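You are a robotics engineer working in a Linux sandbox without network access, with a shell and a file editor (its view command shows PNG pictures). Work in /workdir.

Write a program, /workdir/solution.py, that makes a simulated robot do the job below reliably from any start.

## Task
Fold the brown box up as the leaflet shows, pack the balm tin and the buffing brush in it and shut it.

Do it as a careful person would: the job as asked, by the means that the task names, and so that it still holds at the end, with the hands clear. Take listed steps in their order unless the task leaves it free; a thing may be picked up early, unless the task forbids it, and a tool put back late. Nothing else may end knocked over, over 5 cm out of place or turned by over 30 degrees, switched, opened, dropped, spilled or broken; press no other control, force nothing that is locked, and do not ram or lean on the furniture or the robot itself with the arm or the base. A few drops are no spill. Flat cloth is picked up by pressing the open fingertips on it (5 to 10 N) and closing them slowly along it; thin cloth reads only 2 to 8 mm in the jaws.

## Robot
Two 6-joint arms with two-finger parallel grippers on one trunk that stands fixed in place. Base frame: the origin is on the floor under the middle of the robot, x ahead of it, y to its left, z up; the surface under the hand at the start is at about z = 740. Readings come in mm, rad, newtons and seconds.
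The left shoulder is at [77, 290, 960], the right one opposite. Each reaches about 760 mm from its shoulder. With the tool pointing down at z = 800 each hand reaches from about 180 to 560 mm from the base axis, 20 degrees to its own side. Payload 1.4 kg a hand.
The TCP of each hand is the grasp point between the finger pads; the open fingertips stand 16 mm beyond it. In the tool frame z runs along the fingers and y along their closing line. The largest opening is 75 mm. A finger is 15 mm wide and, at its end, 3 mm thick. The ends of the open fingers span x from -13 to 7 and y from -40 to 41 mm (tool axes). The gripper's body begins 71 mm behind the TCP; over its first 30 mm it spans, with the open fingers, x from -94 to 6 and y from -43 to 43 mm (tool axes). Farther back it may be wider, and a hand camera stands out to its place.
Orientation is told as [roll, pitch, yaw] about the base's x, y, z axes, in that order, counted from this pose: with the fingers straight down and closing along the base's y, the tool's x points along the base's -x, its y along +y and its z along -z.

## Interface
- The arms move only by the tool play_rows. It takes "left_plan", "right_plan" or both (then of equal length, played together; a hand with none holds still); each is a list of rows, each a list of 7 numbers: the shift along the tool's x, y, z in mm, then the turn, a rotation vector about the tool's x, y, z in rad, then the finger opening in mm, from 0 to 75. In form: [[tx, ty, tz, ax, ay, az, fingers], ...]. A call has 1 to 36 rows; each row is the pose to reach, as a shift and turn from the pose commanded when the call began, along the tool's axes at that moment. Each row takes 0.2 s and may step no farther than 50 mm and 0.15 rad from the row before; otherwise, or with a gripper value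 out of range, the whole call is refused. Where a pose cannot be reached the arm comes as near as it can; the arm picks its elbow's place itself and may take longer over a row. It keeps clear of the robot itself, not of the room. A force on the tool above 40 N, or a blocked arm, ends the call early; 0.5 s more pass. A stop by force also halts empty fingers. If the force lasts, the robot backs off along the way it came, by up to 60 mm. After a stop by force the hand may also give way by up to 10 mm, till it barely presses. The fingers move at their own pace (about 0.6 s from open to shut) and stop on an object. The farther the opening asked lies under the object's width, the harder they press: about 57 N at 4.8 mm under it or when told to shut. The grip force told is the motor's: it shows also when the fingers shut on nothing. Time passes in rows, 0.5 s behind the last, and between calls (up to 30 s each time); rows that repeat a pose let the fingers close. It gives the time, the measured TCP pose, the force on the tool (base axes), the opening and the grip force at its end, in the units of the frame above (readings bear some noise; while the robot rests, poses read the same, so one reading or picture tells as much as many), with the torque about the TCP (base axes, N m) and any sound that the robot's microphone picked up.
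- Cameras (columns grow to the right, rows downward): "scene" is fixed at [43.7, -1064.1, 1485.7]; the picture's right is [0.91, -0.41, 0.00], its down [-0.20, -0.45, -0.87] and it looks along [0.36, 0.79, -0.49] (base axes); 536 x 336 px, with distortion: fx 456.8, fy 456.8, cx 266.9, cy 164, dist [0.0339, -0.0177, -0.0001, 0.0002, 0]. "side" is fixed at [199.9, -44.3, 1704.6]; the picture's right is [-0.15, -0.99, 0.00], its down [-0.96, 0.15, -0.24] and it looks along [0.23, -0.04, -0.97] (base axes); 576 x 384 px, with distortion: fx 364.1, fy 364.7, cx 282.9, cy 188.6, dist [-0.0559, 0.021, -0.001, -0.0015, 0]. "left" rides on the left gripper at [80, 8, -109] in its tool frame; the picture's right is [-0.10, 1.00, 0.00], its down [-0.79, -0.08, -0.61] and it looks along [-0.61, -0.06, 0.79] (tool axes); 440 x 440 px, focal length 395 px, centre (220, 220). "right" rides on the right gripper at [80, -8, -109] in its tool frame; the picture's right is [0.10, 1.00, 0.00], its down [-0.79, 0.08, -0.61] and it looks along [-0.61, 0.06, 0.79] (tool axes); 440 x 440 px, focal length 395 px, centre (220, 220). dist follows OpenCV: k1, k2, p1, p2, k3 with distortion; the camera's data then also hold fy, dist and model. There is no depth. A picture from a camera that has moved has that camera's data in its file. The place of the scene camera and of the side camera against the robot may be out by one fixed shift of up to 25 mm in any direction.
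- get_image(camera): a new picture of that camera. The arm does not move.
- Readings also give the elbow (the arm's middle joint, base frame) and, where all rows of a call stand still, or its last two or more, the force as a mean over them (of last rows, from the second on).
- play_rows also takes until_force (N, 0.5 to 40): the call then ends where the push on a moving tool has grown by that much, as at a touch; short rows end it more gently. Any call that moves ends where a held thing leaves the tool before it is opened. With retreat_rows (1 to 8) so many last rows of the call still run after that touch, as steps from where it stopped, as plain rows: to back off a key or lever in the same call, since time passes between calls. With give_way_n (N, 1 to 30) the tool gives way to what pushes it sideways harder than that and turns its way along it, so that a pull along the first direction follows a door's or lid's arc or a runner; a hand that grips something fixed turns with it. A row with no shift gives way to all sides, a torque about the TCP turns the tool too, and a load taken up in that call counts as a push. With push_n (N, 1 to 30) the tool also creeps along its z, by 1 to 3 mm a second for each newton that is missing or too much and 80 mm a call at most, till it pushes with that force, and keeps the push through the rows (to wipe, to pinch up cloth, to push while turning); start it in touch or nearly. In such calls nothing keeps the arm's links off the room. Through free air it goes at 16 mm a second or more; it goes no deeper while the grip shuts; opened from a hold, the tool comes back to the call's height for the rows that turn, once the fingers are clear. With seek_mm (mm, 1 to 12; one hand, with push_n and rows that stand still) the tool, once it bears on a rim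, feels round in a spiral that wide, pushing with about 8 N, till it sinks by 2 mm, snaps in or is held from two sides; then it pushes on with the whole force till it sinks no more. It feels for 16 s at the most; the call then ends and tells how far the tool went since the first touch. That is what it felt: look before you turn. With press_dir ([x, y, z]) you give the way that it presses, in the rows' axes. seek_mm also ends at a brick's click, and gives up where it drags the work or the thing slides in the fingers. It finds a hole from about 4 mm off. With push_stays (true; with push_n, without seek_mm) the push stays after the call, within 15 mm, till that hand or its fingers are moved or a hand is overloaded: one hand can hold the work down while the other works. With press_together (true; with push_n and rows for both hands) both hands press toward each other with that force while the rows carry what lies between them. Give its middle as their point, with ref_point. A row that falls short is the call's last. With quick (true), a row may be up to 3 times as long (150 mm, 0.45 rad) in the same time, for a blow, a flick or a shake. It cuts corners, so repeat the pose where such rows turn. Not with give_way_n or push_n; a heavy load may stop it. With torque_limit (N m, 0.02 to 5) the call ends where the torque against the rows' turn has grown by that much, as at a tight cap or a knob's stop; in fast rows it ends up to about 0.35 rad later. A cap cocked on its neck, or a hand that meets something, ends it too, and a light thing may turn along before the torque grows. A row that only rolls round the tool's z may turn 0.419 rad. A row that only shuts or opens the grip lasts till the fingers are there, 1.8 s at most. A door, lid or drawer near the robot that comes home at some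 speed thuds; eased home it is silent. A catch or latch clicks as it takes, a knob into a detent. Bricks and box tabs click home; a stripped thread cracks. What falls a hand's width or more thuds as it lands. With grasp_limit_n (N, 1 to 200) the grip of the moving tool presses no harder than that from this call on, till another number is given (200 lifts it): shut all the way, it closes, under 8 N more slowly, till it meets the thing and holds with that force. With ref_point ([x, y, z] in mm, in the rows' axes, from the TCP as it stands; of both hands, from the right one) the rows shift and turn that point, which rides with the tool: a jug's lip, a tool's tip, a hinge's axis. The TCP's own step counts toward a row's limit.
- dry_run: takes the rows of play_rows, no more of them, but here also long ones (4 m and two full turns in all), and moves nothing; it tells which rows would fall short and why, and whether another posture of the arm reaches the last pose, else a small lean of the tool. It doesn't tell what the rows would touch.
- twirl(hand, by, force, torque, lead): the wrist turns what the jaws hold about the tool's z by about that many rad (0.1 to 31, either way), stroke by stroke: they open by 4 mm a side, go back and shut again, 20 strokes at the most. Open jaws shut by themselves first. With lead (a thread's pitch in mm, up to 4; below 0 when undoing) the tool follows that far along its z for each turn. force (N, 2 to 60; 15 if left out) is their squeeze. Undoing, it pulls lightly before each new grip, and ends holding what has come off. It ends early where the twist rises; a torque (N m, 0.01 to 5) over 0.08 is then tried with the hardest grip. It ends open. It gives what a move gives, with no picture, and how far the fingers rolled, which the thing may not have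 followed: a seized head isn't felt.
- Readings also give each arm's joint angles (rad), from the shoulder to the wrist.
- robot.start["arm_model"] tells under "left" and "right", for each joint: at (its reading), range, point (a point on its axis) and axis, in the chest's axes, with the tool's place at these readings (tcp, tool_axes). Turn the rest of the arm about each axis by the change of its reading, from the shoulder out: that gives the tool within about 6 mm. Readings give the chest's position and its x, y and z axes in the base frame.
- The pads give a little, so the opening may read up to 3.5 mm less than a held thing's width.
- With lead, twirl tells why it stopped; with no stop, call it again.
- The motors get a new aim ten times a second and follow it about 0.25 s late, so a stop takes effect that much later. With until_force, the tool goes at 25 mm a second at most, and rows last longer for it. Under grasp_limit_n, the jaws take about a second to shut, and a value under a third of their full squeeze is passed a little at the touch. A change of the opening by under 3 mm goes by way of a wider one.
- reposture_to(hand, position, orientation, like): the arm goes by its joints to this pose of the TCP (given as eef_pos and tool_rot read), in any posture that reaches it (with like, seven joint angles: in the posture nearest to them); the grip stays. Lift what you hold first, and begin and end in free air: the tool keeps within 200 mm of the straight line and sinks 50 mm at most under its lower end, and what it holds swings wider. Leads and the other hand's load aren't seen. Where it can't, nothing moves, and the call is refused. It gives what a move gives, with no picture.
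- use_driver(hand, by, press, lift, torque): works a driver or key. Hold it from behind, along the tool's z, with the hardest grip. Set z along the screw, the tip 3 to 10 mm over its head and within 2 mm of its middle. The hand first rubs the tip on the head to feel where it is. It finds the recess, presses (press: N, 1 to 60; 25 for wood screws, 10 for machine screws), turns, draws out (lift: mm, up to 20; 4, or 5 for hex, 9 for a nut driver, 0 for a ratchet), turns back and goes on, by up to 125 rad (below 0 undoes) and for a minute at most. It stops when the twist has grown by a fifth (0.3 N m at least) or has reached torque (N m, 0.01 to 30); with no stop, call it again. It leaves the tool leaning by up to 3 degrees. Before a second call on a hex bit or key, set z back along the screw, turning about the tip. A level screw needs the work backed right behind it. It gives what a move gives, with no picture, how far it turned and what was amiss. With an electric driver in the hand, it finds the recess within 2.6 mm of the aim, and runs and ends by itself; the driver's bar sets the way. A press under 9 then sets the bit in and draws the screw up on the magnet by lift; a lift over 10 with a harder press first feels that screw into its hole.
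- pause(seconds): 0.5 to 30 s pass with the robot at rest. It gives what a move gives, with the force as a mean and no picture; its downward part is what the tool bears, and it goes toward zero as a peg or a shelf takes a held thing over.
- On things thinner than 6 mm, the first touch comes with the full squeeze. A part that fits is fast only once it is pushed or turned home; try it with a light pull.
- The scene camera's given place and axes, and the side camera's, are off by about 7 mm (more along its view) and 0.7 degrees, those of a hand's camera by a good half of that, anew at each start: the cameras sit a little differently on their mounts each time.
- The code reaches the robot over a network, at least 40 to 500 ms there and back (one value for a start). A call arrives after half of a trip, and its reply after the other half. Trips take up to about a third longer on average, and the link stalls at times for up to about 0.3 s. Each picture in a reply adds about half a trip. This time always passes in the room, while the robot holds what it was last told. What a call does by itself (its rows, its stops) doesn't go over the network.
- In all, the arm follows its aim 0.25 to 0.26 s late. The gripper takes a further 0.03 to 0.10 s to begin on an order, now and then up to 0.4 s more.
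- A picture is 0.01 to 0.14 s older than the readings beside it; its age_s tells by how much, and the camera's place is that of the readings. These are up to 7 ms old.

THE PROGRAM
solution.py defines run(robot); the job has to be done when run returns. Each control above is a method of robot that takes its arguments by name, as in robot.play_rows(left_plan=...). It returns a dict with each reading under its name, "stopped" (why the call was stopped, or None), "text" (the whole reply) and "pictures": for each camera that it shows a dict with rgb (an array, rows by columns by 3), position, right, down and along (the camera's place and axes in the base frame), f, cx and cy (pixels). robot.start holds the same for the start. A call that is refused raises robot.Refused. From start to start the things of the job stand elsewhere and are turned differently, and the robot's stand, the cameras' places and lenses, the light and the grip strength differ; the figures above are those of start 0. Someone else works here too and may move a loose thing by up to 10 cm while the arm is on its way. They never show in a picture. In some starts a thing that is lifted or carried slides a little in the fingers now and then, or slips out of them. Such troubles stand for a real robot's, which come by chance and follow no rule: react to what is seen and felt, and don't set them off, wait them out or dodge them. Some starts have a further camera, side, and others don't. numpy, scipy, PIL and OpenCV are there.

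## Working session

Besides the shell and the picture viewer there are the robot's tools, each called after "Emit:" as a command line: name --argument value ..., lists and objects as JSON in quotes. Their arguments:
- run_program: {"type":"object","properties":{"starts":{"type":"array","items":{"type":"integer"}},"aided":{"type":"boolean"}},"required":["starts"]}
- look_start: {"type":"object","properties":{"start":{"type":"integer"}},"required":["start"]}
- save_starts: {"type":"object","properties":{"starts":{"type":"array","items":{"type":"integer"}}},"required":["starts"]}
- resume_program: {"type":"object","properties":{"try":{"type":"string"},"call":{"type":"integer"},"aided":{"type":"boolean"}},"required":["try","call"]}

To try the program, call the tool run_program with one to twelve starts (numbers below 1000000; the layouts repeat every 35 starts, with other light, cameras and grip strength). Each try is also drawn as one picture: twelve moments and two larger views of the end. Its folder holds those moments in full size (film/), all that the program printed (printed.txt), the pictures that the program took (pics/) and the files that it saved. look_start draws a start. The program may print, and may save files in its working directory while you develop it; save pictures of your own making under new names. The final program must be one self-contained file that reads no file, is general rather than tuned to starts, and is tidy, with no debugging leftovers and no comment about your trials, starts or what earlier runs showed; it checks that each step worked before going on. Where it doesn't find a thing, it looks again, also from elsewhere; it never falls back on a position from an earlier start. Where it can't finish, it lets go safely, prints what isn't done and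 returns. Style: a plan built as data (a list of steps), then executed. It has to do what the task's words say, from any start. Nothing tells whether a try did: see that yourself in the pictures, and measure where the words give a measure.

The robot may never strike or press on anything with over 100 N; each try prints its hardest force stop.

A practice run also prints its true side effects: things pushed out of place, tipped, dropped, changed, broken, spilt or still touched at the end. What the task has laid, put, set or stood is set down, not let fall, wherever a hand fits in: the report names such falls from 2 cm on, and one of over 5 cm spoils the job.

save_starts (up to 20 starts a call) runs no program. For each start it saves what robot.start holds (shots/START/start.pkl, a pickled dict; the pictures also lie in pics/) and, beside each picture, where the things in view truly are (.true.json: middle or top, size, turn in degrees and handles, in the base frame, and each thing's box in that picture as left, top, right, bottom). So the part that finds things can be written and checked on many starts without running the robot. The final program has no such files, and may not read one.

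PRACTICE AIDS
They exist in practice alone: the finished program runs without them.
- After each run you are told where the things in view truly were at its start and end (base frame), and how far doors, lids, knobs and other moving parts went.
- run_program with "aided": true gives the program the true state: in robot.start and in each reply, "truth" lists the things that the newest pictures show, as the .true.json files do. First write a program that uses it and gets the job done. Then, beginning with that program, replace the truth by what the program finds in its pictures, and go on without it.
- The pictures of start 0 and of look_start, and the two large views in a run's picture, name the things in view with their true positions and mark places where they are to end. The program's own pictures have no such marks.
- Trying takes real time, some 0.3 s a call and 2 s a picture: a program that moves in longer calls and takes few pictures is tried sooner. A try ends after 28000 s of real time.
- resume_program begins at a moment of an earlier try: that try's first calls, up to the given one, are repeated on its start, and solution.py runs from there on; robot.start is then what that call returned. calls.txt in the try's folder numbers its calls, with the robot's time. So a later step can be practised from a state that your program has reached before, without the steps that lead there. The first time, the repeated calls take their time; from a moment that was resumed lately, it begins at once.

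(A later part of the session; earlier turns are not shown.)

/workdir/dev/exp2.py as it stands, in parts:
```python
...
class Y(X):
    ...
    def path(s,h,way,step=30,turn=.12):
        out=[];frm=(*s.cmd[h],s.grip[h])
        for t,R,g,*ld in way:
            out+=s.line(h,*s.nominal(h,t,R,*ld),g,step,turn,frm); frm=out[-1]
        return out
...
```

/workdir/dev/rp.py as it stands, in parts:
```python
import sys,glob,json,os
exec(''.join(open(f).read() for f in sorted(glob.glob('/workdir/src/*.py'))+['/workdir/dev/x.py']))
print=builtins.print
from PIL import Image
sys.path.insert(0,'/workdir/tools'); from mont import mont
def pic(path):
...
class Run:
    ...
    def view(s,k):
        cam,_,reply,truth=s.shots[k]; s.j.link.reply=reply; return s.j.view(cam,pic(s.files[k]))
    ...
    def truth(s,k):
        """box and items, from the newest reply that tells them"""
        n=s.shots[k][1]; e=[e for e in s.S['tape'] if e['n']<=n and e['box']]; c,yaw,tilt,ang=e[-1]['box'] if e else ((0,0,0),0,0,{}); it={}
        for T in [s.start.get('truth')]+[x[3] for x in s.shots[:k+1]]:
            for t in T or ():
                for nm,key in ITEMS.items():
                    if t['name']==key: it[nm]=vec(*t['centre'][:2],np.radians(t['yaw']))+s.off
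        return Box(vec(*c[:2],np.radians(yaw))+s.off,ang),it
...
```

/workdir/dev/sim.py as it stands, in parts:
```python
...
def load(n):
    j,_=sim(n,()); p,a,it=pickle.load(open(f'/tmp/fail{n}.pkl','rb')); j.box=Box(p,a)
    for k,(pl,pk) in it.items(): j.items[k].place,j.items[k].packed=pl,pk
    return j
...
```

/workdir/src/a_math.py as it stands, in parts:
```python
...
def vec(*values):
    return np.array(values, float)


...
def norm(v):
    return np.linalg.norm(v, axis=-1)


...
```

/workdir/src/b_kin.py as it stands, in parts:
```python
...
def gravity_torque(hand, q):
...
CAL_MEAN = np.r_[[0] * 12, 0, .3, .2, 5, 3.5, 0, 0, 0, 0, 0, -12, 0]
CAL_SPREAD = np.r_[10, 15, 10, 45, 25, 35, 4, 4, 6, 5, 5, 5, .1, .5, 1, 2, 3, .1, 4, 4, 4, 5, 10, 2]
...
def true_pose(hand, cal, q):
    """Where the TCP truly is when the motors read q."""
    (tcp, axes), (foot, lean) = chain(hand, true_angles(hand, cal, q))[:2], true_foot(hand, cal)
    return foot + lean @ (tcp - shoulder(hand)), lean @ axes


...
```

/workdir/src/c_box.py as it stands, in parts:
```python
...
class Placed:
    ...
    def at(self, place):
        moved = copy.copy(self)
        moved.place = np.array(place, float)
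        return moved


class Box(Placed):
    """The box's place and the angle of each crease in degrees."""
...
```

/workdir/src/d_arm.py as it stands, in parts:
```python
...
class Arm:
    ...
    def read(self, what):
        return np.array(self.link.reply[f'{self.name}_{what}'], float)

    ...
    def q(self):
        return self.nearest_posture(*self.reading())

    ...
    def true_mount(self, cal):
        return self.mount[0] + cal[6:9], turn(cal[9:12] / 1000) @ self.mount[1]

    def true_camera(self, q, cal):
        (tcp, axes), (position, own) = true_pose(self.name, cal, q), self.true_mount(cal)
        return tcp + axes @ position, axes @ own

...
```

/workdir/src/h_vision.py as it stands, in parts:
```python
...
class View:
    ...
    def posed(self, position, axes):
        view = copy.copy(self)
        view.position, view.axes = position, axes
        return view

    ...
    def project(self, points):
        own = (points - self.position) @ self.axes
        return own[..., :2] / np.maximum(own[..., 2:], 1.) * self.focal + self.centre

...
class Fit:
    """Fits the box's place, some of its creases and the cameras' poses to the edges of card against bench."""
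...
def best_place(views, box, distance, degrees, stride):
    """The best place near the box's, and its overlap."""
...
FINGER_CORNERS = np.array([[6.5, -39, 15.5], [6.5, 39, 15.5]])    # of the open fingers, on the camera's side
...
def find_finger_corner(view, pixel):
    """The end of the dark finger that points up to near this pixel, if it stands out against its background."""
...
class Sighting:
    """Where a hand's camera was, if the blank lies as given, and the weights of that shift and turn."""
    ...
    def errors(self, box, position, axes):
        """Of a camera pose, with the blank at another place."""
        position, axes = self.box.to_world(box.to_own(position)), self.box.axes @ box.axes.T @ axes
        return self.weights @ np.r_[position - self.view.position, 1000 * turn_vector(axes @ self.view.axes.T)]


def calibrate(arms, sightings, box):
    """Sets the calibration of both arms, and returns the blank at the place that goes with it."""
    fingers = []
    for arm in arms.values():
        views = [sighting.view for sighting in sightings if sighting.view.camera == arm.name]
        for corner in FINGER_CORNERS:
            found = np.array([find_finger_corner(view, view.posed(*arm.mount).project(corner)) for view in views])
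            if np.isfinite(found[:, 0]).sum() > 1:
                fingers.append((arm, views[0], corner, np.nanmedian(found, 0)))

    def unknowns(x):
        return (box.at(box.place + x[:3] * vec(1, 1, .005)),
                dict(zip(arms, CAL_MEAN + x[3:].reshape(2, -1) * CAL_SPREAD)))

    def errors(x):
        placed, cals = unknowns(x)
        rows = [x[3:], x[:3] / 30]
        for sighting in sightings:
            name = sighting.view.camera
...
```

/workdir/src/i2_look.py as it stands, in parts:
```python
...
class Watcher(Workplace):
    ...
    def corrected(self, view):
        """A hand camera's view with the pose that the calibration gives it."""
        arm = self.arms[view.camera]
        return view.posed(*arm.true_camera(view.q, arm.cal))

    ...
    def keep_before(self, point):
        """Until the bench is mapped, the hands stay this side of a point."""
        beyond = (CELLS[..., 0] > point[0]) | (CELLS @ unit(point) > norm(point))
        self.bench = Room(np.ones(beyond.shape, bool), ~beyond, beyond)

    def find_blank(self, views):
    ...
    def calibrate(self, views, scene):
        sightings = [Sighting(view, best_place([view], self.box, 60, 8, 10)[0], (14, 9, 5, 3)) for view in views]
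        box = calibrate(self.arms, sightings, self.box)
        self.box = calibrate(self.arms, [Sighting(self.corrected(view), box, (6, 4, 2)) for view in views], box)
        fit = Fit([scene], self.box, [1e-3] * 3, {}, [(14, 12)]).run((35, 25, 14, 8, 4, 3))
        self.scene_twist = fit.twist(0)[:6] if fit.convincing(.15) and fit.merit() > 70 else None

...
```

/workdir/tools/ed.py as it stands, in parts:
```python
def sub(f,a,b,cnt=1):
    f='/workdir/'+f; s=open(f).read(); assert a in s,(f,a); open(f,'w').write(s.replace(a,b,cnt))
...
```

```bash
cd /workdir && export OMP_NUM_THREADS=1 OPENBLAS_NUM_THREADS=1; cat > /tmp/c62b.py <<'E'
import sys; sys.path.insert(0,'/workdir/dev')
from rp import *
for name in sys.argv[1:]:
    R=Run('088_start'+name); j=R.j
    t,_=R.truth(0); truth=t.at(t.place-R.off)
    j.box=Box((0,0,0)); j.mapped=False; j.scene_twist=np.zeros(6)
    for a in j.arms.values(): a.cal=CAL_MEAN.copy()
    j.keep_before(vec(520,1))
    views=[R.view(k) for k in range(20)]; scene=R.view(20)
    j.box=j.find_blank([scene]); print('scene box',j.box.place-truth.place)
    S=[Sighting(view, best_place([view], j.box, 60, 8, 10)[0], (14, 9, 5, 3)) for view in views]
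    def rep(S,box):
        print('box off',(box.place-truth.place)*vec(1,1,57.3))
        print(' err',[round(float(norm(s.errors(box,*j.arms[s.view.camera].true_camera(s.view.q,j.arms[s.view.camera].cal)))),1) for s in S])
        print(' agree',[tuple(map(int,Fit([s.view],s.box,[1e-3]*3,{},[(15,40)]).agreement)) for s in S])
        for h,a in j.arms.items(): print(' ',h,((a.cal-CAL_MEAN)/CAL_SPREAD).round(1))
    box=calibrate(j.arms,S,j.box); rep(S,box)
    for it in range(3):
        S=[Sighting(j.corrected(view), box, (6, 4, 2)) for view in views]
        box=calibrate(j.arms,S,box); rep(S,box)
E
python3 /tmp/c62b.py 62
```

```text
scene box [-12.61  14.78  -0.01]
box off [-6.24 -1.56 -0.91]
 err [1.3, 0.9, 1.1, 1.7, 1.8, 0.9, 38.1, 3.4, 2.4, 39.2, 3.1, 1.5, 87.5, 2.0, 3.0, 9.7, 9.0, 2.8, 3.8, 3.8]
 agree [(68, 0), (177, 23), (98, 22), (96, 8), (123, 24), (105, 20), (24, 38), (78, 0), (87, 1), (33, 80), (127, 2), (114, 3), (39, 25), (82, 1), (62, 0), (98, 9), (191, 0), (88, 1), (137, 6), (116, 2)]
  left [ 0.6  0.3  0.1  0.4 -0.3 -2.1  1.3  0.2 -0.9 -0.6 -1.3 -0.1 -0.  -0.6  0.4  0.4 -0.1  0.   0.2  0.4 -0.2 -0.2  0.3 -0.1]
  right [ 1.  -1.1  1.2 -1.2  1.7  0.7  1.  -0.9 -1.8 -0.   1.1  0.2 -0.   3.3 -0.5 -1.1 -0.3 -0.  -0.2 -0.3 -1.6  0.8  0.1  0.2]
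box off [-6.46 -1.96 -0.94]
 err [1.3, 1.1, 1.2, 1.3, 1.7, 1.4, 1.6, 2.0, 3.0, 2.1, 3.0, 1.9, 12.4, 2.4, 1.9, 9.5, 8.2, 2.6, 4.2, 3.1]
 agree [(68, 0), (177, 23), (97, 22), (95, 8), (122, 24), (104, 20), (58, 2), (80, 0), (86, 1), (127, 14), (127, 3), (114, 3), (95, 0), (82, 1), (61, 0), (103, 1), (190, 0), (89, 1), (137, 6), (117, 2)]
  left [ 0.6  0.4  0.3  0.4 -0.3 -2.1  1.4  0.2 -0.9 -0.8 -1.6 -0.4  0.  -0.5 -0.3 -0.4  0.2 -0.   0.2  0.3 -0.1 -0.1  0.1 -0.1]
  right [ 1.  -1.   1.3 -1.2  1.7  0.7  1.  -0.9 -1.8 -0.3  1.   0.2  0.   2.8 -0.3 -1.3 -0.2 -0.  -0.2 -0.3 -1.5  0.8 -0.1  0.2]
box off [-6.51 -1.98 -0.94]
 err [1.3, 1.1, 1.2, 1.3, 1.7, 1.4, 1.6, 2.0, 3.0, 2.1, 3.0, 1.9, 12.5, 2.4, 1.9, 9.5, 8.2, 2.6, 4.2, 3.1]
 agree [(68, 0), (177, 23), (97, 22), (95, 8), (122, 24), (104, 20), (58, 2), (80, 0), (86, 1), (127, 14), (127, 3), (114, 3), (95, 0), (82, 1), (61, 0), (103, 1), (190, 0), (89, 1), (137, 6), (117, 2)]
  left [ 0.6  0.4  0.3  0.4 -0.3 -2.1  1.4  0.2 -0.9 -0.8 -1.6 -0.4  0.  -0.5 -0.3 -0.4  0.2 -0.   0.2  0.3 -0.1 -0.1  0.1 -0.1]
  right [ 1.  -1.   1.4 -1.2  1.7  0.7  1.  -0.9 -1.8 -0.3  1.   0.2 -0.   2.8 -0.3 -1.3 -0.2 -0.  -0.2 -0.3 -1.5  0.8 -0.1  0.2]
box off [-6.51 -1.98 -0.94]
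 err [1.3, 1.1, 1.2, 1.3, 1.7, 1.4, 1.6, 2.0, 3.0, 2.1, 3.0, 1.9, 12.5, 2.4, 1.9, 9.6, 8.2, 2.6, 4.2, 3.1]
 agree [(68, 0), (177, 23), (97, 22), (95, 8), (122, 24), (104, 20), (58, 2), (80, 0), (86, 1), (127, 14), (127, 3), (114, 3), (95, 0), (82, 1), (61, 0), (103, 1), (190, 0), (89, 1), (137, 6), (117, 2)]
  left [ 0.6  0.4  0.3  0.4 -0.3 -2.1  1.4  0.2 -0.9 -0.8 -1.6 -0.4  0.  -0.5 -0.3 -0.4  0.2 -0.   0.2  0.3 -0.1 -0.1  0.1 -0.1]
  right [ 1.  -1.   1.4 -1.2  1.7  0.7  1.  -0.9 -1.8 -0.3  1.   0.2 -0.   2.8 -0.3 -1.3 -0.2 -0.  -0.2 -0.3 -1.5  0.8 -0.1  0.2]
```

```bash
cd /workdir && export OMP_NUM_THREADS=1 OPENBLAS_NUM_THREADS=1; ls runs | tail -60 | tr '\n' ' '; cat > /tmp/c62c.py <<'E'
import sys; sys.path.insert(0,'/workdir/dev')
from rp import *
R=Run('088_start62'); j=R.j
t,_=R.truth(0); box=t; j.box=box; j.mapped=False
for k in range(10,20):
    v=R.view(k); s=Sighting(v,box,(12,8,5,3)); arm=j.arms[v.camera]
    f=lambda dq: np.r_[s.errors(box,*arm.true_camera(v.q+dq/1000,arm.cal)),dq/30]
    x=least_squares(f,np.zeros(6)).x
    d=json.load(open(R.files[k][:-4]+'.json'))
    print(k,v.q.round(2),'dq',x.round(0),'left',norm(f(x)[:6]).round(1),'torque',gravity_torque('right',v.q).round(2),d.get('age_s'), (v.q-arm.read('joint angles')[[0,1,3,4,5,6]]).round(3))
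for e in R.S['tape'][:44]:
    if 22<=e['n']<=44: print(e['n'],e['a'],e['r']['time'],e['r'].get('stopped'),e['r']['right_contact_force'], (np.array(e['r']['right_eef_pos'])-e['aim'][0]).round(1))
E
python3 /tmp/c62c.py
```

```text
077_start3 077_start5 078_start0 078_start12 078_start15 078_start3 078_start5 078_start7 079_start12 079_start3 079_start5 080_start0 080_start12 080_start3 080_start5 081_start0 081_start12 081_start3 081_start5 081_start7 082_start0 083_start3 084_start3 085_start0 086_start35 086_start36 086_start37 086_start39 086_start41 086_start44 086_start46 086_start50 086_start55 086_start61 086_start65 086_start67 087_start100 087_start102 087_start38 087_start40 087_start42 087_start43 087_start53 087_start60 087_start64 087_start68 087_start74 087_start85 088_start45 088_start47 088_start48 088_start49 088_start51 088_start52 088_start54 088_start56 088_start57 088_start58 088_start59 088_start62 10 [-1.19 -0.16  2.39  1.08  0.81  1.26] dq [ 9. -7. -4.  8.  2.  6.] left 0.4 torque [ 0.    3.21  4.57 -0.27  0.43 -0.  ] 0.018 [ 0.01 -0.01  0.01 -0.01 -0.01  0.03]
11 [-0.56  0.19  1.65  1.36  1.28  1.48] dq [ 6. -1.  3. -2.  0.  6.] left 0.2 torque [ 0.    6.91  5.22 -0.1   0.23  0.  ] 0.029 [ 0.01 -0.   -0.    0.01  0.02  0.01]
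12 [0.47 0.22 2.15 0.39 1.6  1.64] dq [ 28.   5. -13.   1.  14.  24.] left 0.8 torque [ 0.    7.02  5.14  0.61  0.05 -0.03] 0.041 [ 0.01  0.01 -0.   -0.02  0.01  0.01]
13 [-0.37 -0.51  2.7   0.38  1.67  1.21] dq [  9.  11.  -0. -10.   9.   7.] left 0.5 torque [ 0.    1.47  5.77  0.83  0.01 -0.03] 0.029 [ 0.01 -0.    0.    0.    0.   -0.  ]
14 [ 1.09  0.91  1.12  1.36  2.34 -0.45] dq [  3. -11.   2.   8.  -7.   3.] left 0.4 torque [ 0.   11.72  4.77 -0.42 -0.4   0.04] 0.03 [-0.    0.   -0.01  0.01  0.01 -0.01]
15 [-0.22  0.3   1.68  1.3   1.63 -1.76] dq [-13.  -7.  16.   1.   3.  -9.] left 0.7 torque [ 0.    7.67  5.05 -0.2  -0.1  -0.01] 0.046 [-0.    0.   -0.01  0.   -0.01 -0.02]
16 [-0.71 -0.6   2.67  0.57  1.34 -1.81] dq [-32. -17.  18.   5. -16. -29.] left 0.8 torque [0.   0.93 5.93 0.79 0.05 0.04] 0.046 [-0.    0.   -0.   -0.03 -0.01 -0.  ]
17 [ 0.22  0.04  2.43  0.03  1.75 -1.55] dq [ -6. -11.   7.   3.  -1.  -8.] left 0.3 torque [ 0.    5.5   5.15  0.94 -0.14  0.04] 0.045 [ 0.    0.   -0.01 -0.    0.01  0.01]
18 [ 0.73 -0.82  2.69  0.76  1.94 -1.35] dq [ -3. -23.   8.   2.  -8.  -4.] left 0.4 torque [ 0.   -0.37  6.04  0.73 -0.23  0.04] 0.036 [-0.01  0.01 -0.    0.01  0.    0.  ]
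19 [ 1.06  0.1   2.19  1.1   2.28 -1.83] dq [-8.  1. -4.  0. -1. -6.] left 0.2 torque [ 0.    5.27  4.42 -0.32 -0.4  -0.03] 0.023 [-0.    0.01 -0.01  0.01  0.01 -0.01]
22 {'left_plan': 31} 45.4 None [-0.5, -0.5, 0.0] [  -64.8 -1117.8    -0.6]
23 {'right_plan': 11} 48.6 None [-0.2, -2.5, -0.3] [-1.1 -6.1 -2.2]
25 {'right_plan': 6} 51.5 None [-2.7, 1.5, -1.0] [ 6.  -1.1  7.6]
27 {'right_plan': 9} 54.9 None [0.3, -0.5, 2.4] [-10.9  -3.3  -6.9]
29 {'right_plan': 9} 58.4 None [3.2, -1.6, 1.5] [ 5.4  1.7 -0.4]
31 {'right_plan': 26} 65.2 None [-2.4, -6.5, 0.8] [-6.3  1.8 -9.3]
33 {'right_plan': 13} 69.5 None [4.0, -1.4, 1.1] [ 6.2 -4.1 12.8]
35 {'right_plan': 7} 72.5 None [0.3, -0.4, 1.4] [-4.5  2.5 -5.7]
37 {'right_plan': 8} 75.7 None [-2.6, -0.6, 0.0] [-0.2  1.6  4.2]
39 {'right_plan': 6} 78.5 None [-0.1, -0.2, 0.5] [ 8.4 10.8  4.7]
41 {'right_plan': 11} 82.3 None [-0.6, -3.1, -0.4] [ -3.   -5.6 -11.2]
43 {'right_plan': 35} 90.9 None [0.0, 3.8, -3.5] [ 5.6 -5.  14.7]
```

```bash
cd /workdir && export OMP_NUM_THREADS=1 OPENBLAS_NUM_THREADS=1; cat > /tmp/c62d.py <<'E'
import sys; sys.path.insert(0,'/workdir/dev')
from rp import *
import rp
R=Run('088_start62'); j=R.j
t,_=R.truth(0); box=t; j.box=box; j.mapped=False; truth=t.at(t.place-R.off)
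views=[R.view(k) for k in range(20)]
S=[Sighting(v,box,(12,8,5,3)) for v in views]
for arm in j.arms.values():
    vs=[v for v in views if v.camera==arm.name]
    for corner in FINGER_CORNERS:
        p=vs[0].posed(*arm.mount).project(corner)
        print(arm.name,p.round(1),[tuple((find_finger_corner(v,p)-p).round(1).tolist()) for v in vs])
def rep(S,box):
    print('box off',(box.place-truth.place)*vec(1,1,57.3))
    print(' err',[round(float(norm(s.errors(box,*j.arms[s.view.camera].true_camera(s.view.q,j.arms[s.view.camera].cal)))),1) for s in S])
    for h,a in j.arms.items(): print(' ',h,((a.cal-CAL_MEAN)/CAL_SPREAD).round(1))
ls=least_squares
for label in ('linear','nofinger'):
    for a in j.arms.values(): a.cal=CAL_MEAN.copy()
    rp.least_squares=lambda f,x,loss,**o: ls(f,x)
    if label=='nofinger': rp.FINGER_CORNERS=FINGER_CORNERS[:0]
    print(label); rep(S,calibrate(j.arms,S,box))
E
python3 /tmp/c62d.py
```

```text
left [111.4 181.9] [(2.9, 1.4), (2.9, 1.1), (3.1, 1.4), (2.9, 1.4), (2.9, 1.4), (nan, nan), (nan, nan), (nan, nan), (nan, nan), (2.7, 1.4)]
left [324.9 163.7] [(-7.7, 1.8), (-7.7, 2.1), (-7.7, 2.1), (-7.6, 2.1), (nan, nan), (nan, nan), (-7.7, 2.1), (-7.9, 2.3), (-7.9, 2.1), (-7.7, 2.1)]
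right [111.6 158.7] [(-19.0, -4.5), (nan, nan), (nan, nan), (nan, nan), (nan, nan), (nan, nan), (nan, nan), (nan, nan), (nan, nan), (nan, nan)]
right [324.3 176.7] [(-17.8, -3.2), (nan, nan), (nan, nan), (0.8, 4.8), (nan, nan), (3.7, -17.2), (nan, nan), (nan, nan), (nan, nan), (nan, nan)]
linear
box off [-2.32 -1.37 -0.77]
 err [1.3, 0.9, 1.2, 1.4, 1.7, 1.3, 2.0, 2.1, 2.9, 2.2, 4.1, 2.1, 8.3, 3.7, 1.3, 6.5, 5.4, 3.5, 4.6, 4.0]
  left [ 0.3  0.4  0.2  0.5 -0.3 -2.1  1.4  0.2 -0.9 -0.8 -1.6 -0.4 -0.  -0.5 -0.3 -0.2  0.3  0.   0.7  0.2 -0.3 -0.1  0.  -0.1]
  right [ 1.3 -1.3  0.4 -0.9  1.8  0.6  1.  -1.  -1.7 -1.3  1.6  0.6 -0.   2.4 -0.8 -2.8 -1.9 -0.  -0.7 -0.2 -2.3  1.8  0.3  0.3]
nofinger
box off [-1.69 -2.32 -0.62]
 err [1.3, 0.6, 0.8, 1.4, 1.5, 1.2, 1.8, 2.0, 2.7, 2.1, 1.5, 1.4, 0.7, 1.1, 1.6, 2.0, 1.8, 1.3, 3.1, 1.8]
  left [ 0.2  0.3  0.2  0.5 -0.3 -2.   1.5  0.5 -1.1 -0.6 -1.7  0.2 -0.  -0.3 -0.1 -0.4  0.3  0.   0.5 -0.4 -0.4 -0.1  0.  -0. ]
  right [ 1.  -0.3  0.8 -1.4  1.9  0.6  2.4  0.1 -0.3  0.5 -0.2  0.1  0.   1.1 -0.4 -0.2  0.3 -0.  -0.6  0.4  0.3  1.2  0.1  0.2]
```

```bash
cd /workdir && export OMP_NUM_THREADS=1 OPENBLAS_NUM_THREADS=1; cat tools/ed.py; cat > /tmp/p1.py <<'E'
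import sys; sys.path.insert(0,'/workdir/tools')
from ed import *
sub('h_vision','''def calibrate(arms, sightings, box):
    """Sets the calibration of both arms, and returns the blank at the place that goes with it."""
    fingers = []
    for arm in arms.values():
        views = [sighting.view for sighting in sightings if sighting.view.camera == arm.name]
        for corner in FINGER_CORNERS:
            found = np.array([find_finger_corner(view, view.posed(*arm.mount).project(corner)) for view in views])
            if np.isfinite(found[:, 0]).sum() > 1:
                fingers.append((arm, views[0], corner, np.nanmedian(found, 0)))

''','''def find_fingers(arm, views):
    """For each finger's corner on which several of a hand's views agree: the arm, a view, the corner and its pixel."""
    views = [view.posed(*arm.true_mount(arm.cal)) for view in views if view.camera == arm.name]
    for corner in FINGER_CORNERS if views else ():
        found = np.array([find_finger_corner(view, view.project(corner)) for view in views])
        agreeing = max(norm(found[:, None] - found) < 1.5, key=np.sum)
        if agreeing.sum() > 1:
            yield arm, views[0], corner, np.median(found[agreeing], 0)


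def calibrate(arms, sightings, box, fingers=()):
    """Sets the calibration of both arms, and returns the blank at the place that goes with it."""
''')
sub('i2_look','''        self.box = calibrate(self.arms, [Sighting(self.corrected(view), box, (6, 4, 2)) for view in views], box)
''','''        sightings = [Sighting(self.corrected(view), box, (9, 6, 4, 2)) for view in views]
        box = calibrate(self.arms, sightings, box)
        fingers = [finger for arm in self.arms.values() for finger in find_fingers(arm, views)]
        self.box = calibrate(self.arms, sightings, box, fingers)
''')
E
python3 /tmp/p1.py; cat > /tmp/calall.py <<'E'
import sys; sys.path.insert(0,'/workdir/dev')
from rp import *
import rp
for d in sys.argv[1:]:
    name=os.path.basename(d)
    try: R=Run(name)
    except Exception as e: continue
    j=R.j; old={h:a.cal for h,a in j.arms.items()}
    end=R.records[0]['first']; sc=[k for k in range(20,end) if R.shots[k][0]=='scene' and all(R.shots[i][0]!='scene' for i in range(k-15,k))][-1]
    ks=[k for k in range(sc-20,sc) if R.shots[k][0]!='scene']
    t,_=R.truth(sc); truth=t.at(t.place-R.off)
    j.box=Box((0,0,0)); j.mapped=False; j.scene_twist=np.zeros(6)
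    for a in j.arms.values(): a.cal=CAL_MEAN.copy()
    j.keep_before(vec(520,1))
    views=[R.view(k) for k in ks]; scene=R.view(sc)
    j.box=j.find_blank([scene])
    log=[]; c0=rp.calibrate
    def spy(arms,S,box,fingers=()):
        if fingers: log.append([(a.name[0],(v.posed(*a.true_mount(a.cal)).project(c)-p).round().astype(int).tolist()) for a,v,c,p in fingers])
        b=c0(arms,S,box,fingers); log.append([round(float(norm(s.errors(b,*arms[s.view.camera].true_camera(s.view.q,arms[s.view.camera].cal)))),1) for s in S]); return b
    rp.calibrate=spy; t0=time.process_time(); j.calibrate(views,scene); rp.calibrate=c0
    q=vec(0,.3,1.7,1.1,1.57,0)
    print(name,'old off',(R.off*vec(1,1,57.3)).round(1),'new',((j.box.place-truth.place-vec(0,0,2*np.pi)*round((j.box.place[2]-truth.place[2])/6.28))*vec(1,1,57.3)).round(1),'max err',max(log[-1]),'tip change',[(true_pose(h,a.cal,q)[0]-true_pose(h,old[h],q)[0]).round().tolist() for h,a in j.arms.items()],log[-2] if len(log)>3 else None,round(time.process_time()-t0),flush=True)
E
(python3 /tmp/calall.py runs/088* runs/086_start3* > /tmp/ca1.txt 2>&1 &); python3 /tmp/calall.py runs/087* runs/086_start[456]* > /tmp/ca2.txt 2>&1; sleep 5; cat /tmp/ca1.txt /tmp/ca2.txt | sed 's/\.0\b//g; s/, /,/g'
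```

```text
def sub(f,a,b,cnt=1):
    f='/workdir/'+f; s=open(f).read(); assert a in s,(f,a); open(f,'w').write(s.replace(a,b,cnt))
def between(f,a,b,new):
    f='/workdir/'+f; s=open(f).read(); i=s.index(a); j=s.index(b,i+1) if b else len(s); open(f,'w').write(s[:i]+new+s[j:])
Traceback (most recent call last):
  File "/tmp/calall.py",line 21,in <module>
    rp.calibrate=spy; t0=time.process_time(); j.calibrate(views,scene); rp.calibrate=c0
                                              ~~~~~~~~~~~^^^^^^^^^^^^^
  File "<string>",line 1912,in calibrate
  File "/tmp/calall.py",line 20,in spy
    b=c0(arms,S,box,fingers); log.append([round(float(norm(s.errors(b,*arms[s.view.camera].true_camera(s.view.q,arms[s.view.camera].cal)))),1) for s in S]); return b
TypeError: calibrate() takes 3 positional arguments but 4 were given
Traceback (most recent call last):
  File "/tmp/calall.py",line 21,in <module>
    rp.calibrate=spy; t0=time.process_time(); j.calibrate(views,scene); rp.calibrate=c0
                                              ~~~~~~~~~~~^^^^^^^^^^^^^
  File "<string>",line 1912,in calibrate
  File "/tmp/calall.py",line 20,in spy
    b=c0(arms,S,box,fingers); log.append([round(float(norm(s.errors(b,*arms[s.view.camera].true_camera(s.view.q,arms[s.view.camera].cal)))),1) for s in S]); return b
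TypeError: calibrate() takes 3 positional arguments but 4 were givenTraceback (most recent call last):
  File "/tmp/p1.py", line 3, in <module>
    sub('h_vision','''def calibrate(arms, sightings, box):
    ~~~^^^^^^^^^^^^^^^^^^^^^^^^^^^^^^^^^^^^^^^^^^^^^^^^^^^
        """Sets the calibration of both arms, and returns the blank at the place that goes with it."""
        ^^^^^^^^^^^^^^^^^^^^^^^^^^^^^^^^^^^^^^^^^^^^^^^^^^^^^^^^^^^^^^^^^^^^^^^^^^^^^^^^^^^^^^^^^^^^^^
    ...<19 lines>...
        """Sets the calibration of both arms, and returns the blank at the place that goes with it."""
        ^^^^^^^^^^^^^^^^^^^^^^^^^^^^^^^^^^^^^^^^^^^^^^^^^^^^^^^^^^^^^^^^^^^^^^^^^^^^^^^^^^^^^^^^^^^^^^
    ''')
    ^^^^
  File "/workdir/tools/ed.py", line 2, in sub
    f='/workdir/'+f; s=open(f).read(); assert a in s,(f,a); open(f,'w').write(s.replace(a,b,cnt))
                       ~~~~^^^
FileNotFoundError: [Errno 2] No such file or directory: '/workdir/h_vision'
```

```bash
cd /workdir && export OMP_NUM_THREADS=1 OPENBLAS_NUM_THREADS=1; sed -i "s#f='/workdir/'+f;#f='/workdir/'+(f if '.' in f else 'src/'+f+'.py');#" tools/ed.py; python3 /tmp/p1.py; (python3 /tmp/calall.py runs/088* runs/086_start3* > /tmp/ca1.txt 2>&1 &); python3 /tmp/calall.py runs/087* runs/086_start[456]* > /tmp/ca2.txt 2>&1; sleep 5; cat /tmp/ca1.txt /tmp/ca2.txt | sed 's/\.0\b//g; s/, /,/g'
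```

```text
088_start45 old off [-4.  -9.7 -0.8] new [-4.  -9.7 -0.8] max err 5.5 tip change [[0,0,0],[0,-0,-0]] [('l',[1,-9]),('l',[-6,-8]),('r',[3,-4]),('r',[1,-4])] 14
087_start100 old off [-0.   0.2  0.5] new [-0.   0.2  0.5] max err 4 tip change [[-0,-0,0],[0,-0,-0]] [('l',[-4,2]),('l',[-4,0]),('r',[4,-6]),('r',[0,-6])] 13
Traceback (most recent call last):
  File "/tmp/calall.py",line 9,in <module>
    end=R.records[0]['first']; sc=[k for k in range(20,end) if R.shots[k][0]=='scene' and all(R.shots[i][0]!='scene' for i in range(k-15,k))][-1]
        ~~~~~~~~~^^^
IndexError: list index out of range
```

```bash
cd /workdir && cat src/e_moves.py; sed -n 135,187p src/c_box.py
```

```text
# ---------------------------------------------------------------- how the fingers meet the card

PITCHES = (0, 12, -12, 25, -25, 38, -38)
FLIPS = (1, -1)
LID_HELD = 57.          # degrees: the wings are in the box by then, and the flap still well above it
SLOPES = (35, 46, 57)   # degrees, of a hand that takes a low panel; a flatter one would meet the table


def rest_after(angle):
    """Where a crease springs back to, once it has been held at this angle for some seconds."""
    return .63 * angle - 5


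def lowest_corner(axes, gap):
    """Height of the lowest corner of the fingers' ends above their middle."""
    return -5.2 * abs(axes[2, 0]) - (gap / 2 + 3) * abs(axes[2, 1])


def leaning(degrees, azimuth):
    """The rotation that leans an upright hand so far."""
    return turn(about(2, np.radians(azimuth)) @ EY * np.radians(degrees))


def across_box(pitch, flip, tilt=0.):
    """Fingers that close along the box's y, pitched along the creases and tilted to point towards the lid."""
    return about(0, np.radians(tilt)) @ about(1, np.radians(pitch)) @ tool_axes(-UP, flip * EY)


class Pinch:
    """One finger stands on the card beside the crease; the other squeezes the panel's edge and rolls it up."""

    def __init__(self, name, pitch, flip, along):
        panel = PANELS[name]
        extra = 3.4 if name == 'inner wall' else 0.
        self.out, self.length = panel.outward, panel.length + extra
        self.hinge = panel.hinge - extra * self.out + along * panel.along
        self.level = turn(self.out * np.radians(pitch)) @ tool_axes(-UP, flip * self.out)
        self.roll_axis = panel.along
        self.top = 60. if extra else 52.

    def way(self, anchor, gap, roll, opening):
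        """The inner finger stands so far inside the crease, and the closing line rises by roll."""
        spin = turn(self.roll_axis * np.radians(roll))
        half = spin @ self.out * gap / 2
        foot = self.hinge - anchor * self.out + UP * (CARD / 2 - lowest_corner(self.level, 0))
        return Way(foot + half + 3 * UP * max(0., cos_sin(roll)[1]), spin @ self.level, opening, offset=-half)

    def start(self, angle):
        """Open, with the outer finger just beyond the panel's edge."""
        way = self.way(75 - self.length * cos_sin(angle)[0] - 7, 75, -2.6, 75)
        way.offset = 0 * UP
        return way

    def rolled(self, anchor, angle, begun_at=0.):
        c, s = cos_sin(angle)
        out, up = self.length * c + 1.5 * s + anchor, self.length * s - 1.5 * c - 1.5
        depth = max(0., self.length * cos_sin(begun_at)[1] - 2)
        gap = np.sqrt(max(out ** 2 + up ** 2 - depth ** 2, 1.))
        return self.way(anchor, gap, np.degrees(np.arctan2(up, out) - np.arctan2(depth, gap)), 0)


class Grip:
    """The fingers take a panel by its free edge. On a low panel they come in steeper, with one finger along the
    table, and turn the panel into line as they shut."""

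    DEPTH = 14.

    def __init__(self, box, name, pitch, flip, along=0., slope=0.):
        self.name, self.panel, self.edge, self.slope = name, PANELS[name], PANELS[name].outward, slope
        self.level = about(2, np.radians(pitch)) @ tool_axes(-self.edge, flip * UP)
        self.depth = self.DEPTH
        if slope:
            axes = turn(self.panel.along * np.radians(slope)) @ self.level
            under = self.panel.length * cos_sin(box.bend(name))[1] + lowest_corner(axes, 0) - 1
            self.depth = min(under / cos_sin(slope)[1], self.DEPTH + 2)
        self.spot = self.panel.hinge + (self.panel.length - self.depth) * self.edge + along * self.panel.along
        self.cost = (abs(pitch) * .006 + abs(along) * .004 + max(slope - SLOPES[0], 0) * .012
                     + max(self.DEPTH - 2 - self.depth, 0) * .05)

    def way(self, box, angle=None, gap=0., off=1.5):
        """On the panel, or so far off its edge, with the panel as it is or at the angle."""
        box = box if angle is None else box.bent(creases(self.name, angle))
        rotation, shift = box.folds()[self.name]
        return Way(rotation @ (self.spot + off * self.edge) + shift, rotation @ self.level, gap)

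    def lowest(self, box):
        return max(self.slope, box.bend(self.name)) if self.slope else box.bend(self.name)

    def wedged(self, box, angle, spare=0.):
        """With the panel at this angle: the lower finger at its edge, and the upper one so far from touching it."""
        low, high = (box.bent(creases(self.name, a)) for a in (angle, self.lowest(box)))
        edge = self.spot + self.depth * self.edge
        skew = self.depth * np.tan(np.radians(self.lowest(box) - angle)) + spare
        shift = low.point(self.name, edge) - high.point(self.name, edge) + high.folds()[self.name][0][:, 2] * skew / 2
        return self.way(high).moved(shift, CARD + skew)

    def open_ways(self, box):
        """Before the edge, close to it, and astride the panel."""
        low = self.lowest(box) > box.bend(self.name)
        if low:
            astride = self.wedged(box, box.bend(self.name), 18.)
            astride = astride.moved(self.edge * 6 / cos_sin(self.slope)[1], round(astride.gap))
        else:
            astride = self.way(box, gap=26., off=0.)
        return [astride.back(40), astride.back(self.depth / 2 + 2 + 15 * (not low)), astride]

    def closing_ways(self, box):
        """From astride the panel until the fingers are shut on it."""
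        angle, shut = box.bend(self.name), self.way(box, self.lowest(box))
        if self.lowest(box) == angle:
            return [shut] * 4
        ways = [self.open_ways(box)[-1], self.wedged(box, angle, 8.), self.wedged(box, angle), shut]
        return blended(ways)[1:] + [shut] * 3


def edge_grips(box, name, pitches, alongs):
    slopes = [0] + [slope for slope in SLOPES if slope > box.bend(name) + 1]
    return [Grip(box, name, *how) for how in itertools.product(pitches, FLIPS, alongs, slopes[-len(SLOPES):])]


class EarGrip(Grip):
    """The fingers come down on an ear's upper edge."""

    def __init__(self, box, name, pitch, flip):
        super().__init__(box, name, pitch, flip)
        self.edge = PANELS[self.panel.parent].outward
        self.spot = self.panel.hinge + 32 * self.panel.outward + 3 * self.edge
        self.level = about(2, np.radians(pitch)) @ tool_axes(-self.edge, flip * UP)


def pressing_ways(spots, height, tilts=(0, 25, 42, 52)):
    """Shut fingers that stand on the spots, leaning and rolled every way; each with its lean in degrees."""
    for tilt in tilts:
        for azimuth, roll in itertools.product(range(0, 360, 45) if tilt else [0], range(0, 360, 90)):
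            axes = leaning(tilt, azimuth) @ about(2, np.radians(roll)) @ HAND_DOWN
            for x, y in spots:
                yield Way(vec(x, y, height - lowest_corner(axes, 0)), axes, 0.), tilt


def grasps(item):
    """Ways to hold an item, in its own axes; each with its lean in degrees. A far block is taken by its near end."""
    for tilt, flip in itertools.product((0, 15, -15, 30, -30, 42, -42, 52, -52), FLIPS[:1] if item.round else FLIPS):
        axes = across_box(tilt, flip)
        for nearer in (0, 28) if abs(tilt) > 40 and not item.round else (0,):
            grasp = Way(vec(-nearer * np.sign(axes[0, 2]), 0, 19) + 10 * axes[:, 2], axes, 75.)
            centres, radii = grasp.balls('left')
            if (centres[:, 2] - radii).min() > 1:
                yield grasp, abs(tilt) + nearer


def outlook(grasp):
    """From here the hand's camera sees what the fingers are to grasp."""
    return grasp.back(60).moved(25 * UP)


def fork(finger, axes, gap, side, force=0 * UP):
    """Fingers that close across the box, with one of them at a point and the other to this side of it in y."""
    across = axes[:, 1] * np.sign(axes[1, 1]) * side
    return Way(finger + gap / 2 * across - UP * lowest_corner(axes, -6), axes, gap, force)


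def outside_of(box, name, along, reach, off=0.):
    """A point so far off the outside of a panel, and so far from its crease."""
    panel = PANELS[name]
    return box.point(name, vec(along, panel.hinge[1], -off) + reach * panel.outward)


def roll_over_ways(box, pitch, flip, along):
    """The leading finger scoops the inner wall up, unless it stands. The other then stands the front wall up from
    outside, and stays against it while the leading one carries the inner wall over and down to the floor."""
    front, bend = min(box.bend('front wall'), 85), min(box.bend('inner wall'), 120)
    if front < 30:
        ways = [fork(vec(along, y, 2), across_box(pitch, flip, 45), 0., -1) for y in (-174, -153)]
        shapes = [(12, 18, None), (32, 30, None), (54, 38, 38), (72, 44, 30), (85, 52, 12), (85, 75, 1), (85, 95, 0)]
    else:
        ways, level = [], 168 - front
        shapes = [(front, part, 18) for part in np.linspace(min(bend, level) - 28, level, 6)]
        shapes += [(part, 168 - part, 0) for part in np.linspace(front, 85, 4)] + [(85, 100, 0)]
    for front, bend, behind in shapes + [(85, 120, 0), (85, 138, 0)]:
        top = min(.6 * bend, 85)
        shape = box.bent({'front wall': front, 'wall top': top, 'inner wall': bend - top})
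        finger = outside_of(shape, 'inner wall', along, 26)
        tilt = min(45, np.interp(front + bend, (140, 160, 180, 203, 223), (45, 40, 28, 16, 8)) + (85 - front) * .8)
        c, s = cos_sin(front)
        within = (finger - PANELS['front wall'].hinge) @ vec(0, s, c) + CARD
        gap = 0. if behind is None else min(within / cos_sin(tilt + front - 90)[0] + behind, 70.)
        ways.append(fork(finger, across_box(pitch, flip, tilt), gap, -1, -UP * np.interp(bend, (60, 110), (0, 4))))
    return ways + [fork(vec(along, y, z), across_box(pitch, flip), gap, -1, -push * UP)
                   for y, z, gap, push in ((-48, 16, 27., 3), (-49, 11, 26., 3), (-61, 11, 14., 2))]


def blended(ways):
    """More waypoints between these, so that the opening changes in step with the rest; by 3 mm at the least."""
    fine = ways[:1]
    for a, b in zip(ways, ways[1:]):
        count, spin = max(int(abs(b.gap - a.gap) / 3.2), 1), turn_vector(b.axes @ a.axes.T)
        fine += [Way(a.tip + (b.tip - a.tip) * t, turn(spin * t) @ a.axes, a.gap + (b.gap - a.gap) * t,
                     a.force + (b.force - a.force) * t) for t in np.arange(1, count + 1) / count]
    return fine


def on_front_wall(tilt, flip, along, pitch=0., gap=75.):
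    """Both fingers stand on top of the double wall; the hand leans away from the lid by tilt."""
    axes = about(0, np.radians(tilt)) @ about(1, np.radians(pitch)) @ tool_axes(-UP, flip * EX)
    return Way(vec(along, -67 + tilt / 16, BOX_HEIGHT + 1 - lowest_corner(axes, gap)), axes, gap)


def lid_raising_ways(box, axes, along):
    """The leading finger lifts the lid and stands the back wall up. The other then takes over behind the wall."""
    back_now, lid_now = box.bend('back wall'), box.bend('lid')
    fingers = [outside_of(box, 'lid', along, reach, 14) for reach in (158, 112)]
    for finger in fingers:
        finger[2] = max(fingers[1][2], 4 - lowest_corner(axes, 0))
    ways = [Way(finger, axes, 0.) for finger in fingers]
    for back, lid, reach, force in ((45, 8, 112, 1), (58, 15, 92, 1), (68, 22, 68, 2), (76, 28, 50, 3)):
        shape = box.bent({'back wall': max(back, back_now), 'lid': max(lid, lid_now)})
        ways.append(Way(outside_of(shape, 'lid', along, reach, 3), axes, 0., force * shape.folds()['lid'][0][:, 2]))
    gap = min(75., round(40 / abs(axes[2, 1])))
    reach = gap * abs(axes[1, 1]) - CARD
    holding = vec(along, 71.5 - reach, BOX_HEIGHT + reach * np.tan(np.radians(90 - LID_HELD)))
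    return ways + [fork(finger, axes, opening, 1, -3 * EY) for finger, opening in (
        (vec(along, 56, 84), 0.), (vec(along, 54, 82), 75.), (vec(along, 50, 70), 75.), (holding, gap))]


def tucking_ways(box, pitch, flip, along):
    """One finger takes the lid down, while the other bends the flap in far enough to pass the front wall."""
    ways = []
    for lid, flap, reach, off, tilt, push in (
            (LID_HELD, 0, 26, 12, 0, 0), (LID_HELD + 1, 0, 26, 2, 0, 0), (61, 92, 26, 0, 14, 2),
            (65, 112, 26, 0, 24, 4), (70, 122, 26, 0, 28, 4), (75, 121, 24, 0, 26, 4), (80, 114, 17, 0, 20, 4),
            (83, 106, 13, 0, 14, 4), (83, 106, 13, 0, 14, 4)):
        shape = box.bent({'back wall': 90, 'lid': lid, 'flap': max(flap, min(box.bend('flap'), 75))})
        finger = outside_of(shape, 'flap', along, reach, off)
        axes = across_box(pitch, flip, tilt)
        normal = -shape.folds()['lid'][0][:, 2]
        gap = (outside_of(shape, 'lid', along, 0, off) - finger) @ normal / (flip * axes[:, 1] @ normal)
        ways.append(fork(finger, axes, min(gap, 75.), 1, push * EY - 3 * UP * (lid > 72)))
    upright = across_box(pitch, flip)
    return ([ways[0].moved(40 * UP)] + ways
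            + [fork(vec(along, -34, z), upright, 52., -1, -push * UP) for z, push in ((60, 1), (BOX_HEIGHT, 5))])


        most = {'wall top': 48., 'inner wall': 68.} if self.angles['front wall'] < LOCKED else {}
        return self.bent({name: np.clip(self.angles[name], 0., most.get(name)) for name in OUTER_CREASES})

    def bend(self, name):
        return sum(self.angles[crease] for crease in creases(name, 0))

    def holds(self, item):
        within = inside(PANELS['base'].outline, self.to_own(item.to_world(item.outline()))).all()
        return within and self.angles['front wall'] > LOCKED

    def folds(self):
        """For each panel the rotation and shift that take it from the flat blank to where it is now."""
        folds = {None: (np.eye(3), np.zeros(3))}
        for name, panel in PANELS.items():
            rotation, shift = folds[panel.parent]
            own = panel.turned(self.angles[name])
            folds[name] = rotation @ own, shift + rotation @ (panel.hinge - own @ panel.hinge)
        return folds

    def point(self, name, flat):
        rotation, shift = self.folds()[name]
        return np.asarray(flat, float) @ rotation.T + shift

    def cloud(self, without=()):
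        """Points all over the card in the box's axes, less the named panels and what hangs on them."""
        folds = self.folds()
        return np.vstack([points @ folds[name][0].T + folds[name][1]
                          for name, points in PANEL_POINTS.items() if not hangs_on(name, without)])


class Item(Placed):
    """A thing to pack: a block, or a disc if it is as wide as long."""

    def __init__(self, name, size):
        self.name, self.size = name, vec(*size)
        self.round = size[0] == size[1]
        self.packed, self.lost_at = False, None

    def lose(self, point):
        self.place, self.lost_at = None, point[:2]

    def held_by(self, gap):
        return min(self.size) - 5 < gap < self.size[1] + 6

    def outline(self, count=24):
        c, s = cos_sin(np.arange(count) * 360 / count)
        power = 1 if self.round else .25
        return np.c_[np.sign(c) * abs(c) ** power, np.sign(s) * abs(s) ** power, 0 * c] * self.size / 2

    def cloud(self):
        rim = self.outline()
        return np.vstack([rim * shrink + height * self.size[2] * UP
                          for shrink, height in ((1, 0), (1, .5), (1, 1), (.5, 1))])
```

```bash
cd /workdir && export OMP_NUM_THREADS=1 OPENBLAS_NUM_THREADS=1; sed -i 's/end=R.records\[0\]\[.first.\];/end=R.records[0]["first"] if R.records else 0\n    if not end: continue\n   /' /tmp/calall.py; (python3 /tmp/calall.py runs/087_start[3-9]* runs/086_start[456]* > /tmp/ca2.txt 2>&1 &); cat > /tmp/b48.py <<'E'
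import sys; sys.path.insert(0,'/workdir/dev')
from rp import *
R=Run('088_start48')
e=[e for e in R.S['tape'] if e['items']]
last=None
for x in R.S['tape']:
    if x['n']>R.shots[140][1] and x['n']<R.shots[146][1]: print(x['n'],x['k'],x['a'],x['who'][:3],x['r'].get('stopped'),x['r']['left_finger_gap'],x['r']['right_finger_gap'],x['items'].get('brush'),x['box'][:2], x['r']['left_eef_pos'],x['r']['right_eef_pos'])
print([ (k,R.shots[k][0]) for k in range(140,len(R.shots))])
print([t for t in R.shots[-1][3] if 'brush' in t['name']])
print('\n'.join(R.S['log'][-12:]))
E
python3 /tmp/b48.py; cat runs/088_start48/printed.txt | tail -5; ls runs/088_start48
```

```text
540 play_rows {'left_plan': 2} ['hover', 'set_down', 'run'] None 51.9 75.0 [543.0, 93.0, 754.0] ([417.0, -29.0, 741.0], -150.0) [439.8, 7.0, 817.2] [88.7, -571.3, 1022.1]
541 play_rows {'left_plan': 10} ['set_down', 'run', 'run'] None 51.9 75.0 [543.0, 93.0, 754.0] ([417.0, -29.0, 741.0], -150.0) [436.5, 6.3, 764.9] [88.7, -571.3, 1022.1]
542 play_rows {'left_plan': 3} ['grip', 'set_down', 'run'] None 66.8 75.0 [543.0, 93.0, 754.0] ([417.0, -29.0, 741.0], -150.0) [436.7, 6.4, 765.9] [88.7, -571.3, 1022.1]
543 play_rows {'left_plan': 6} ['rise', 'set_down', 'run'] None 66.8 75.0 [543.0, 93.0, 754.0] ([417.0, -29.0, 741.0], -150.0) [437.0, 6.0, 823.1] [88.7, -571.3, 1022.1]
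544 play_rows {'left_plan': 5} ['swing', 'go', 'view_from'] None 74.9 75.0 [543.0, 93.0, 754.0] ([417.0, -29.0, 741.0], -150.0) [432.8, -6.2, 868.8] [88.7, -571.3, 1022.1]
547 play_rows {'left_plan': 8} ['swing', 'go', 'travel'] None 74.9 75.0 [543.0, 93.0, 754.0] ([417.0, -29.0, 741.0], -150.0) [506.2, 100.3, 846.8] [88.7, -571.2, 1022.1]
549 play_rows {'left_plan': 4} ['pick_up', 'run', 'run'] None 74.9 75.0 [543.0, 93.0, 754.0] ([417.0, -29.0, 741.0], -150.0) [543.3, 92.7, 809.1] [88.7, -571.2, 1022.1]
550 play_rows {'left_plan': 3} ['hover', 'pick_up', 'run'] None 74.9 75.0 [543.0, 93.0, 754.0] ([417.0, -29.0, 741.0], -150.0) [545.4, 90.6, 798.3] [88.7, -571.2, 1022.1]
551 play_rows {'left_plan': 2} ['hover', 'pick_up', 'run'] None 74.9 75.0 [543.0, 93.0, 754.0] ([417.0, -29.0, 741.0], -150.0) [541.1, 89.4, 793.1] [88.7, -571.2, 1022.1]
552 play_rows {'left_plan': 2} ['hover', 'pick_up', 'run'] None 74.9 75.0 [543.0, 93.0, 754.0] ([417.0, -29.0, 741.0], -150.0) [543.4, 87.4, 795.9] [88.7, -571.2, 1022.1]
553 play_rows {'left_plan': 4} ['pick_up', 'run', 'run'] None 74.9 75.0 [543.0, 93.0, 754.0] ([417.0, -29.0, 741.0], -150.0) [542.5, 88.2, 770.7] [88.7, -571.2, 1022.1]
554 play_rows {'left_plan': 3} ['grip', 'pick_up', 'run'] None 34.8 75.0 [543.0, 92.0, 754.0] ([417.0, -29.0, 741.0], -150.0) [542.9, 88.1, 769.8] [88.7, -571.2, 1022.1]
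555 play_rows {'left_plan': 5} ['pick_up', 'run', 'run'] None 34.8 75.0 [544.0, 91.0, 810.0] ([417.0, -29.0, 741.0], -150.0) [545.6, 87.9, 827.4] [88.7, -571.2, 1022.1]
556 play_rows {'left_plan': 9} ['swing', 'go', 'travel'] stopped in row 8 (left hand): the held thing left the tool; the commanded pose is now the measured one 0.0 75.0 [557.0, -10.0, 754.0] ([417.0, -29.0, 741.0], -150.0) [462.9, -10.1, 845.3] [88.8, -571.2, 1022.1]
557 play_rows {'left_plan': 6} ['rise', 'free_hands', 'recover'] None 0.0 75.0 [557.0, -10.0, 754.0] ([417.0, -29.0, 741.0], -150.0) [465.1, -8.9, 909.5] [88.7, -571.2, 1022.1]
558 play_rows {'left_plan': 3} ['swing', 'go', 'view_from'] None 74.9 75.0 [557.0, -10.0, 754.0] ([417.0, -29.0, 741.0], -150.0) [394.9, -22.2, 917.7] [88.7, -571.3, 1022.1]
561 play_rows {'left_plan': 26} ['swing', 'go', 'park'] None 74.9 75.0 [557.0, -10.0, 754.0] ([417.0, -29.0, 741.0], -150.0) [81.6, 567.3, 1041.5] [88.7, -571.3, 1022.1]
562 play_rows {'right_plan': 25} ['swing', 'go', 'view_from'] None 74.9 75.0 [557.0, -10.0, 754.0] ([417.0, -29.0, 741.0], -150.0) [81.1, 566.5, 1041.4] [408.5, -147.5, 959.5]
[(140, 'scene'), (141, 'left'), (142, 'scene'), (143, 'left'), (144, 'left'), (145, 'scene'), (146, 'right'), (147, 'right'), (148, 'scene'), (149, 'left'), (150, 'left'), (151, 'right'), (152, 'right'), (153, 'scene'), (154, 'left'), (155, 'left'), (156, 'right'), (157, 'right'), (158, 'scene'), (159, 'left'), (160, 'left'), (161, 'right'), (162, 'right'), (163, 'scene')]
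[{'name': 'buffing brush', 'centre': [557.0, -10.0, 754.0], 'size': [104.0, 36.0, 29.0], 'yaw': -48.0, 'tilt': 180, 'foot_top_z': [740.0, 769.0]}]
slide right right side to [407. -30.] -149 goal [407. -30.] -149 cost 977 of 3206
   glance #52 d[-3  0]+0
 #53 c505 [421. -31.] -150 87 90 | 87 86 90 96 | 88 85 95 | 0 0 | 90 91 63 ck2  
raise lid and back wall R 1.0/0.9
 #55 c527 [419. -31.] -150 87 91 | 87 86 90 96 | 89 85 95 | 30 2 | 89 91 65 ck2  
pack tin L 0.8/0.6
 #56 c546 [420. -30.] -151 87 91 | 87 86 90 96 | 89 85 95 | 30 2 | 89 91 65 ck2  
pack brush L 1.0/0.8
While about to pack the brush: the left arm stopped (row 8 : the held thing left the tool; the commanded pose is now the measured one).
 #57 c560 [420. -31.] -151 87 91 | 87 86 90 96 | 89 85 95 | 30 2 | 89 91 65 ck2  ! brush None
Trouble('the brush is nowhere to be seen') [('run', 2853), ('main', 2875), ('complete', 2302), ('find_lost_items', 1951)] []
end t 1322.2 cpu 162
ERR
calls.txt
film
film.png
log.txt
pics
printed.txt
solution.py
store.pkl
```

```bash
cd /workdir && grep -H "held thing left\|slipped" runs/08[678]*/log.txt | cut -c1-170; for d in runs/08[678]*; do echo -n "$(basename $d):$(grep -c '^pack\|^set the' $d/log.txt) "; done; echo; cat /tmp/ca1.txt /tmp/ca2.txt | sed 's/\.0\b//g; s/, /,/g'; cat runs/088_start48/printed.txt
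```

```text
runs/086_start37/log.txt:While about to pack the brush: the right arm stopped (row 5 : the held thing left the tool; the commanded pose is now the measured one).
runs/088_start48/log.txt:While about to pack the brush: the left arm stopped (row 8 : the held thing left the tool; the commanded pose is now the measured one).
086_start35:3 086_start36:5 086_start37:8 086_start39:4 086_start41:5 086_start44:2 086_start46:6 086_start50:1 086_start55:2 086_start61:3 086_start65:0 086_start67:0 087_start100:5 087_start102:0 087_start38:7 087_start40:2 087_start42:2 087_start43:4 087_start53:0 087_start60:3 087_start64:3 087_start68:2 087_start74:0 087_start85:1 088_start45:3 088_start47:3 088_start48:2 088_start49:2 088_start51:3 088_start52:2 088_start54:2 088_start56:2 088_start57:3 088_start58:7 088_start59:3 088_start62:3 
088_start45 old off [-4.  -9.7 -0.8] new [-4.  -9.7 -0.8] max err 5.5 tip change [[0,0,0],[0,-0,-0]] [('l',[1,-9]),('l',[-6,-8]),('r',[3,-4]),('r',[1,-4])] 14
088_start47 old off [-2.9  1.4  0.1] new [-2.9  1.4  0.1] max err 9.8 tip change [[0,-0,0],[-0,0,-0]] [('l',[4,-3]),('l',[-4,-3]),('r',[1,-2]),('r',[-8,-3])] 14
088_start48 old off [ 1.2 -2.1 -0.3] new [ 1.2 -2.1 -0.3] max err 3.5 tip change [[0,-0,-0],[-0,-0,0]] [('l',[2,-4]),('l',[0,-3]),('r',[3,-1]),('r',[-2,-1])] 12
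087_start38 old off [-0.3 -0.6 -0.3] new [-0.4 -0.6 -0.3] max err 3.1 tip change [[-0,-0,0],[-0,0,-0]] [('l',[2,0]),('l',[2,0]),('r',[1,1]),('r',[-2,1])] 12
ERR
```

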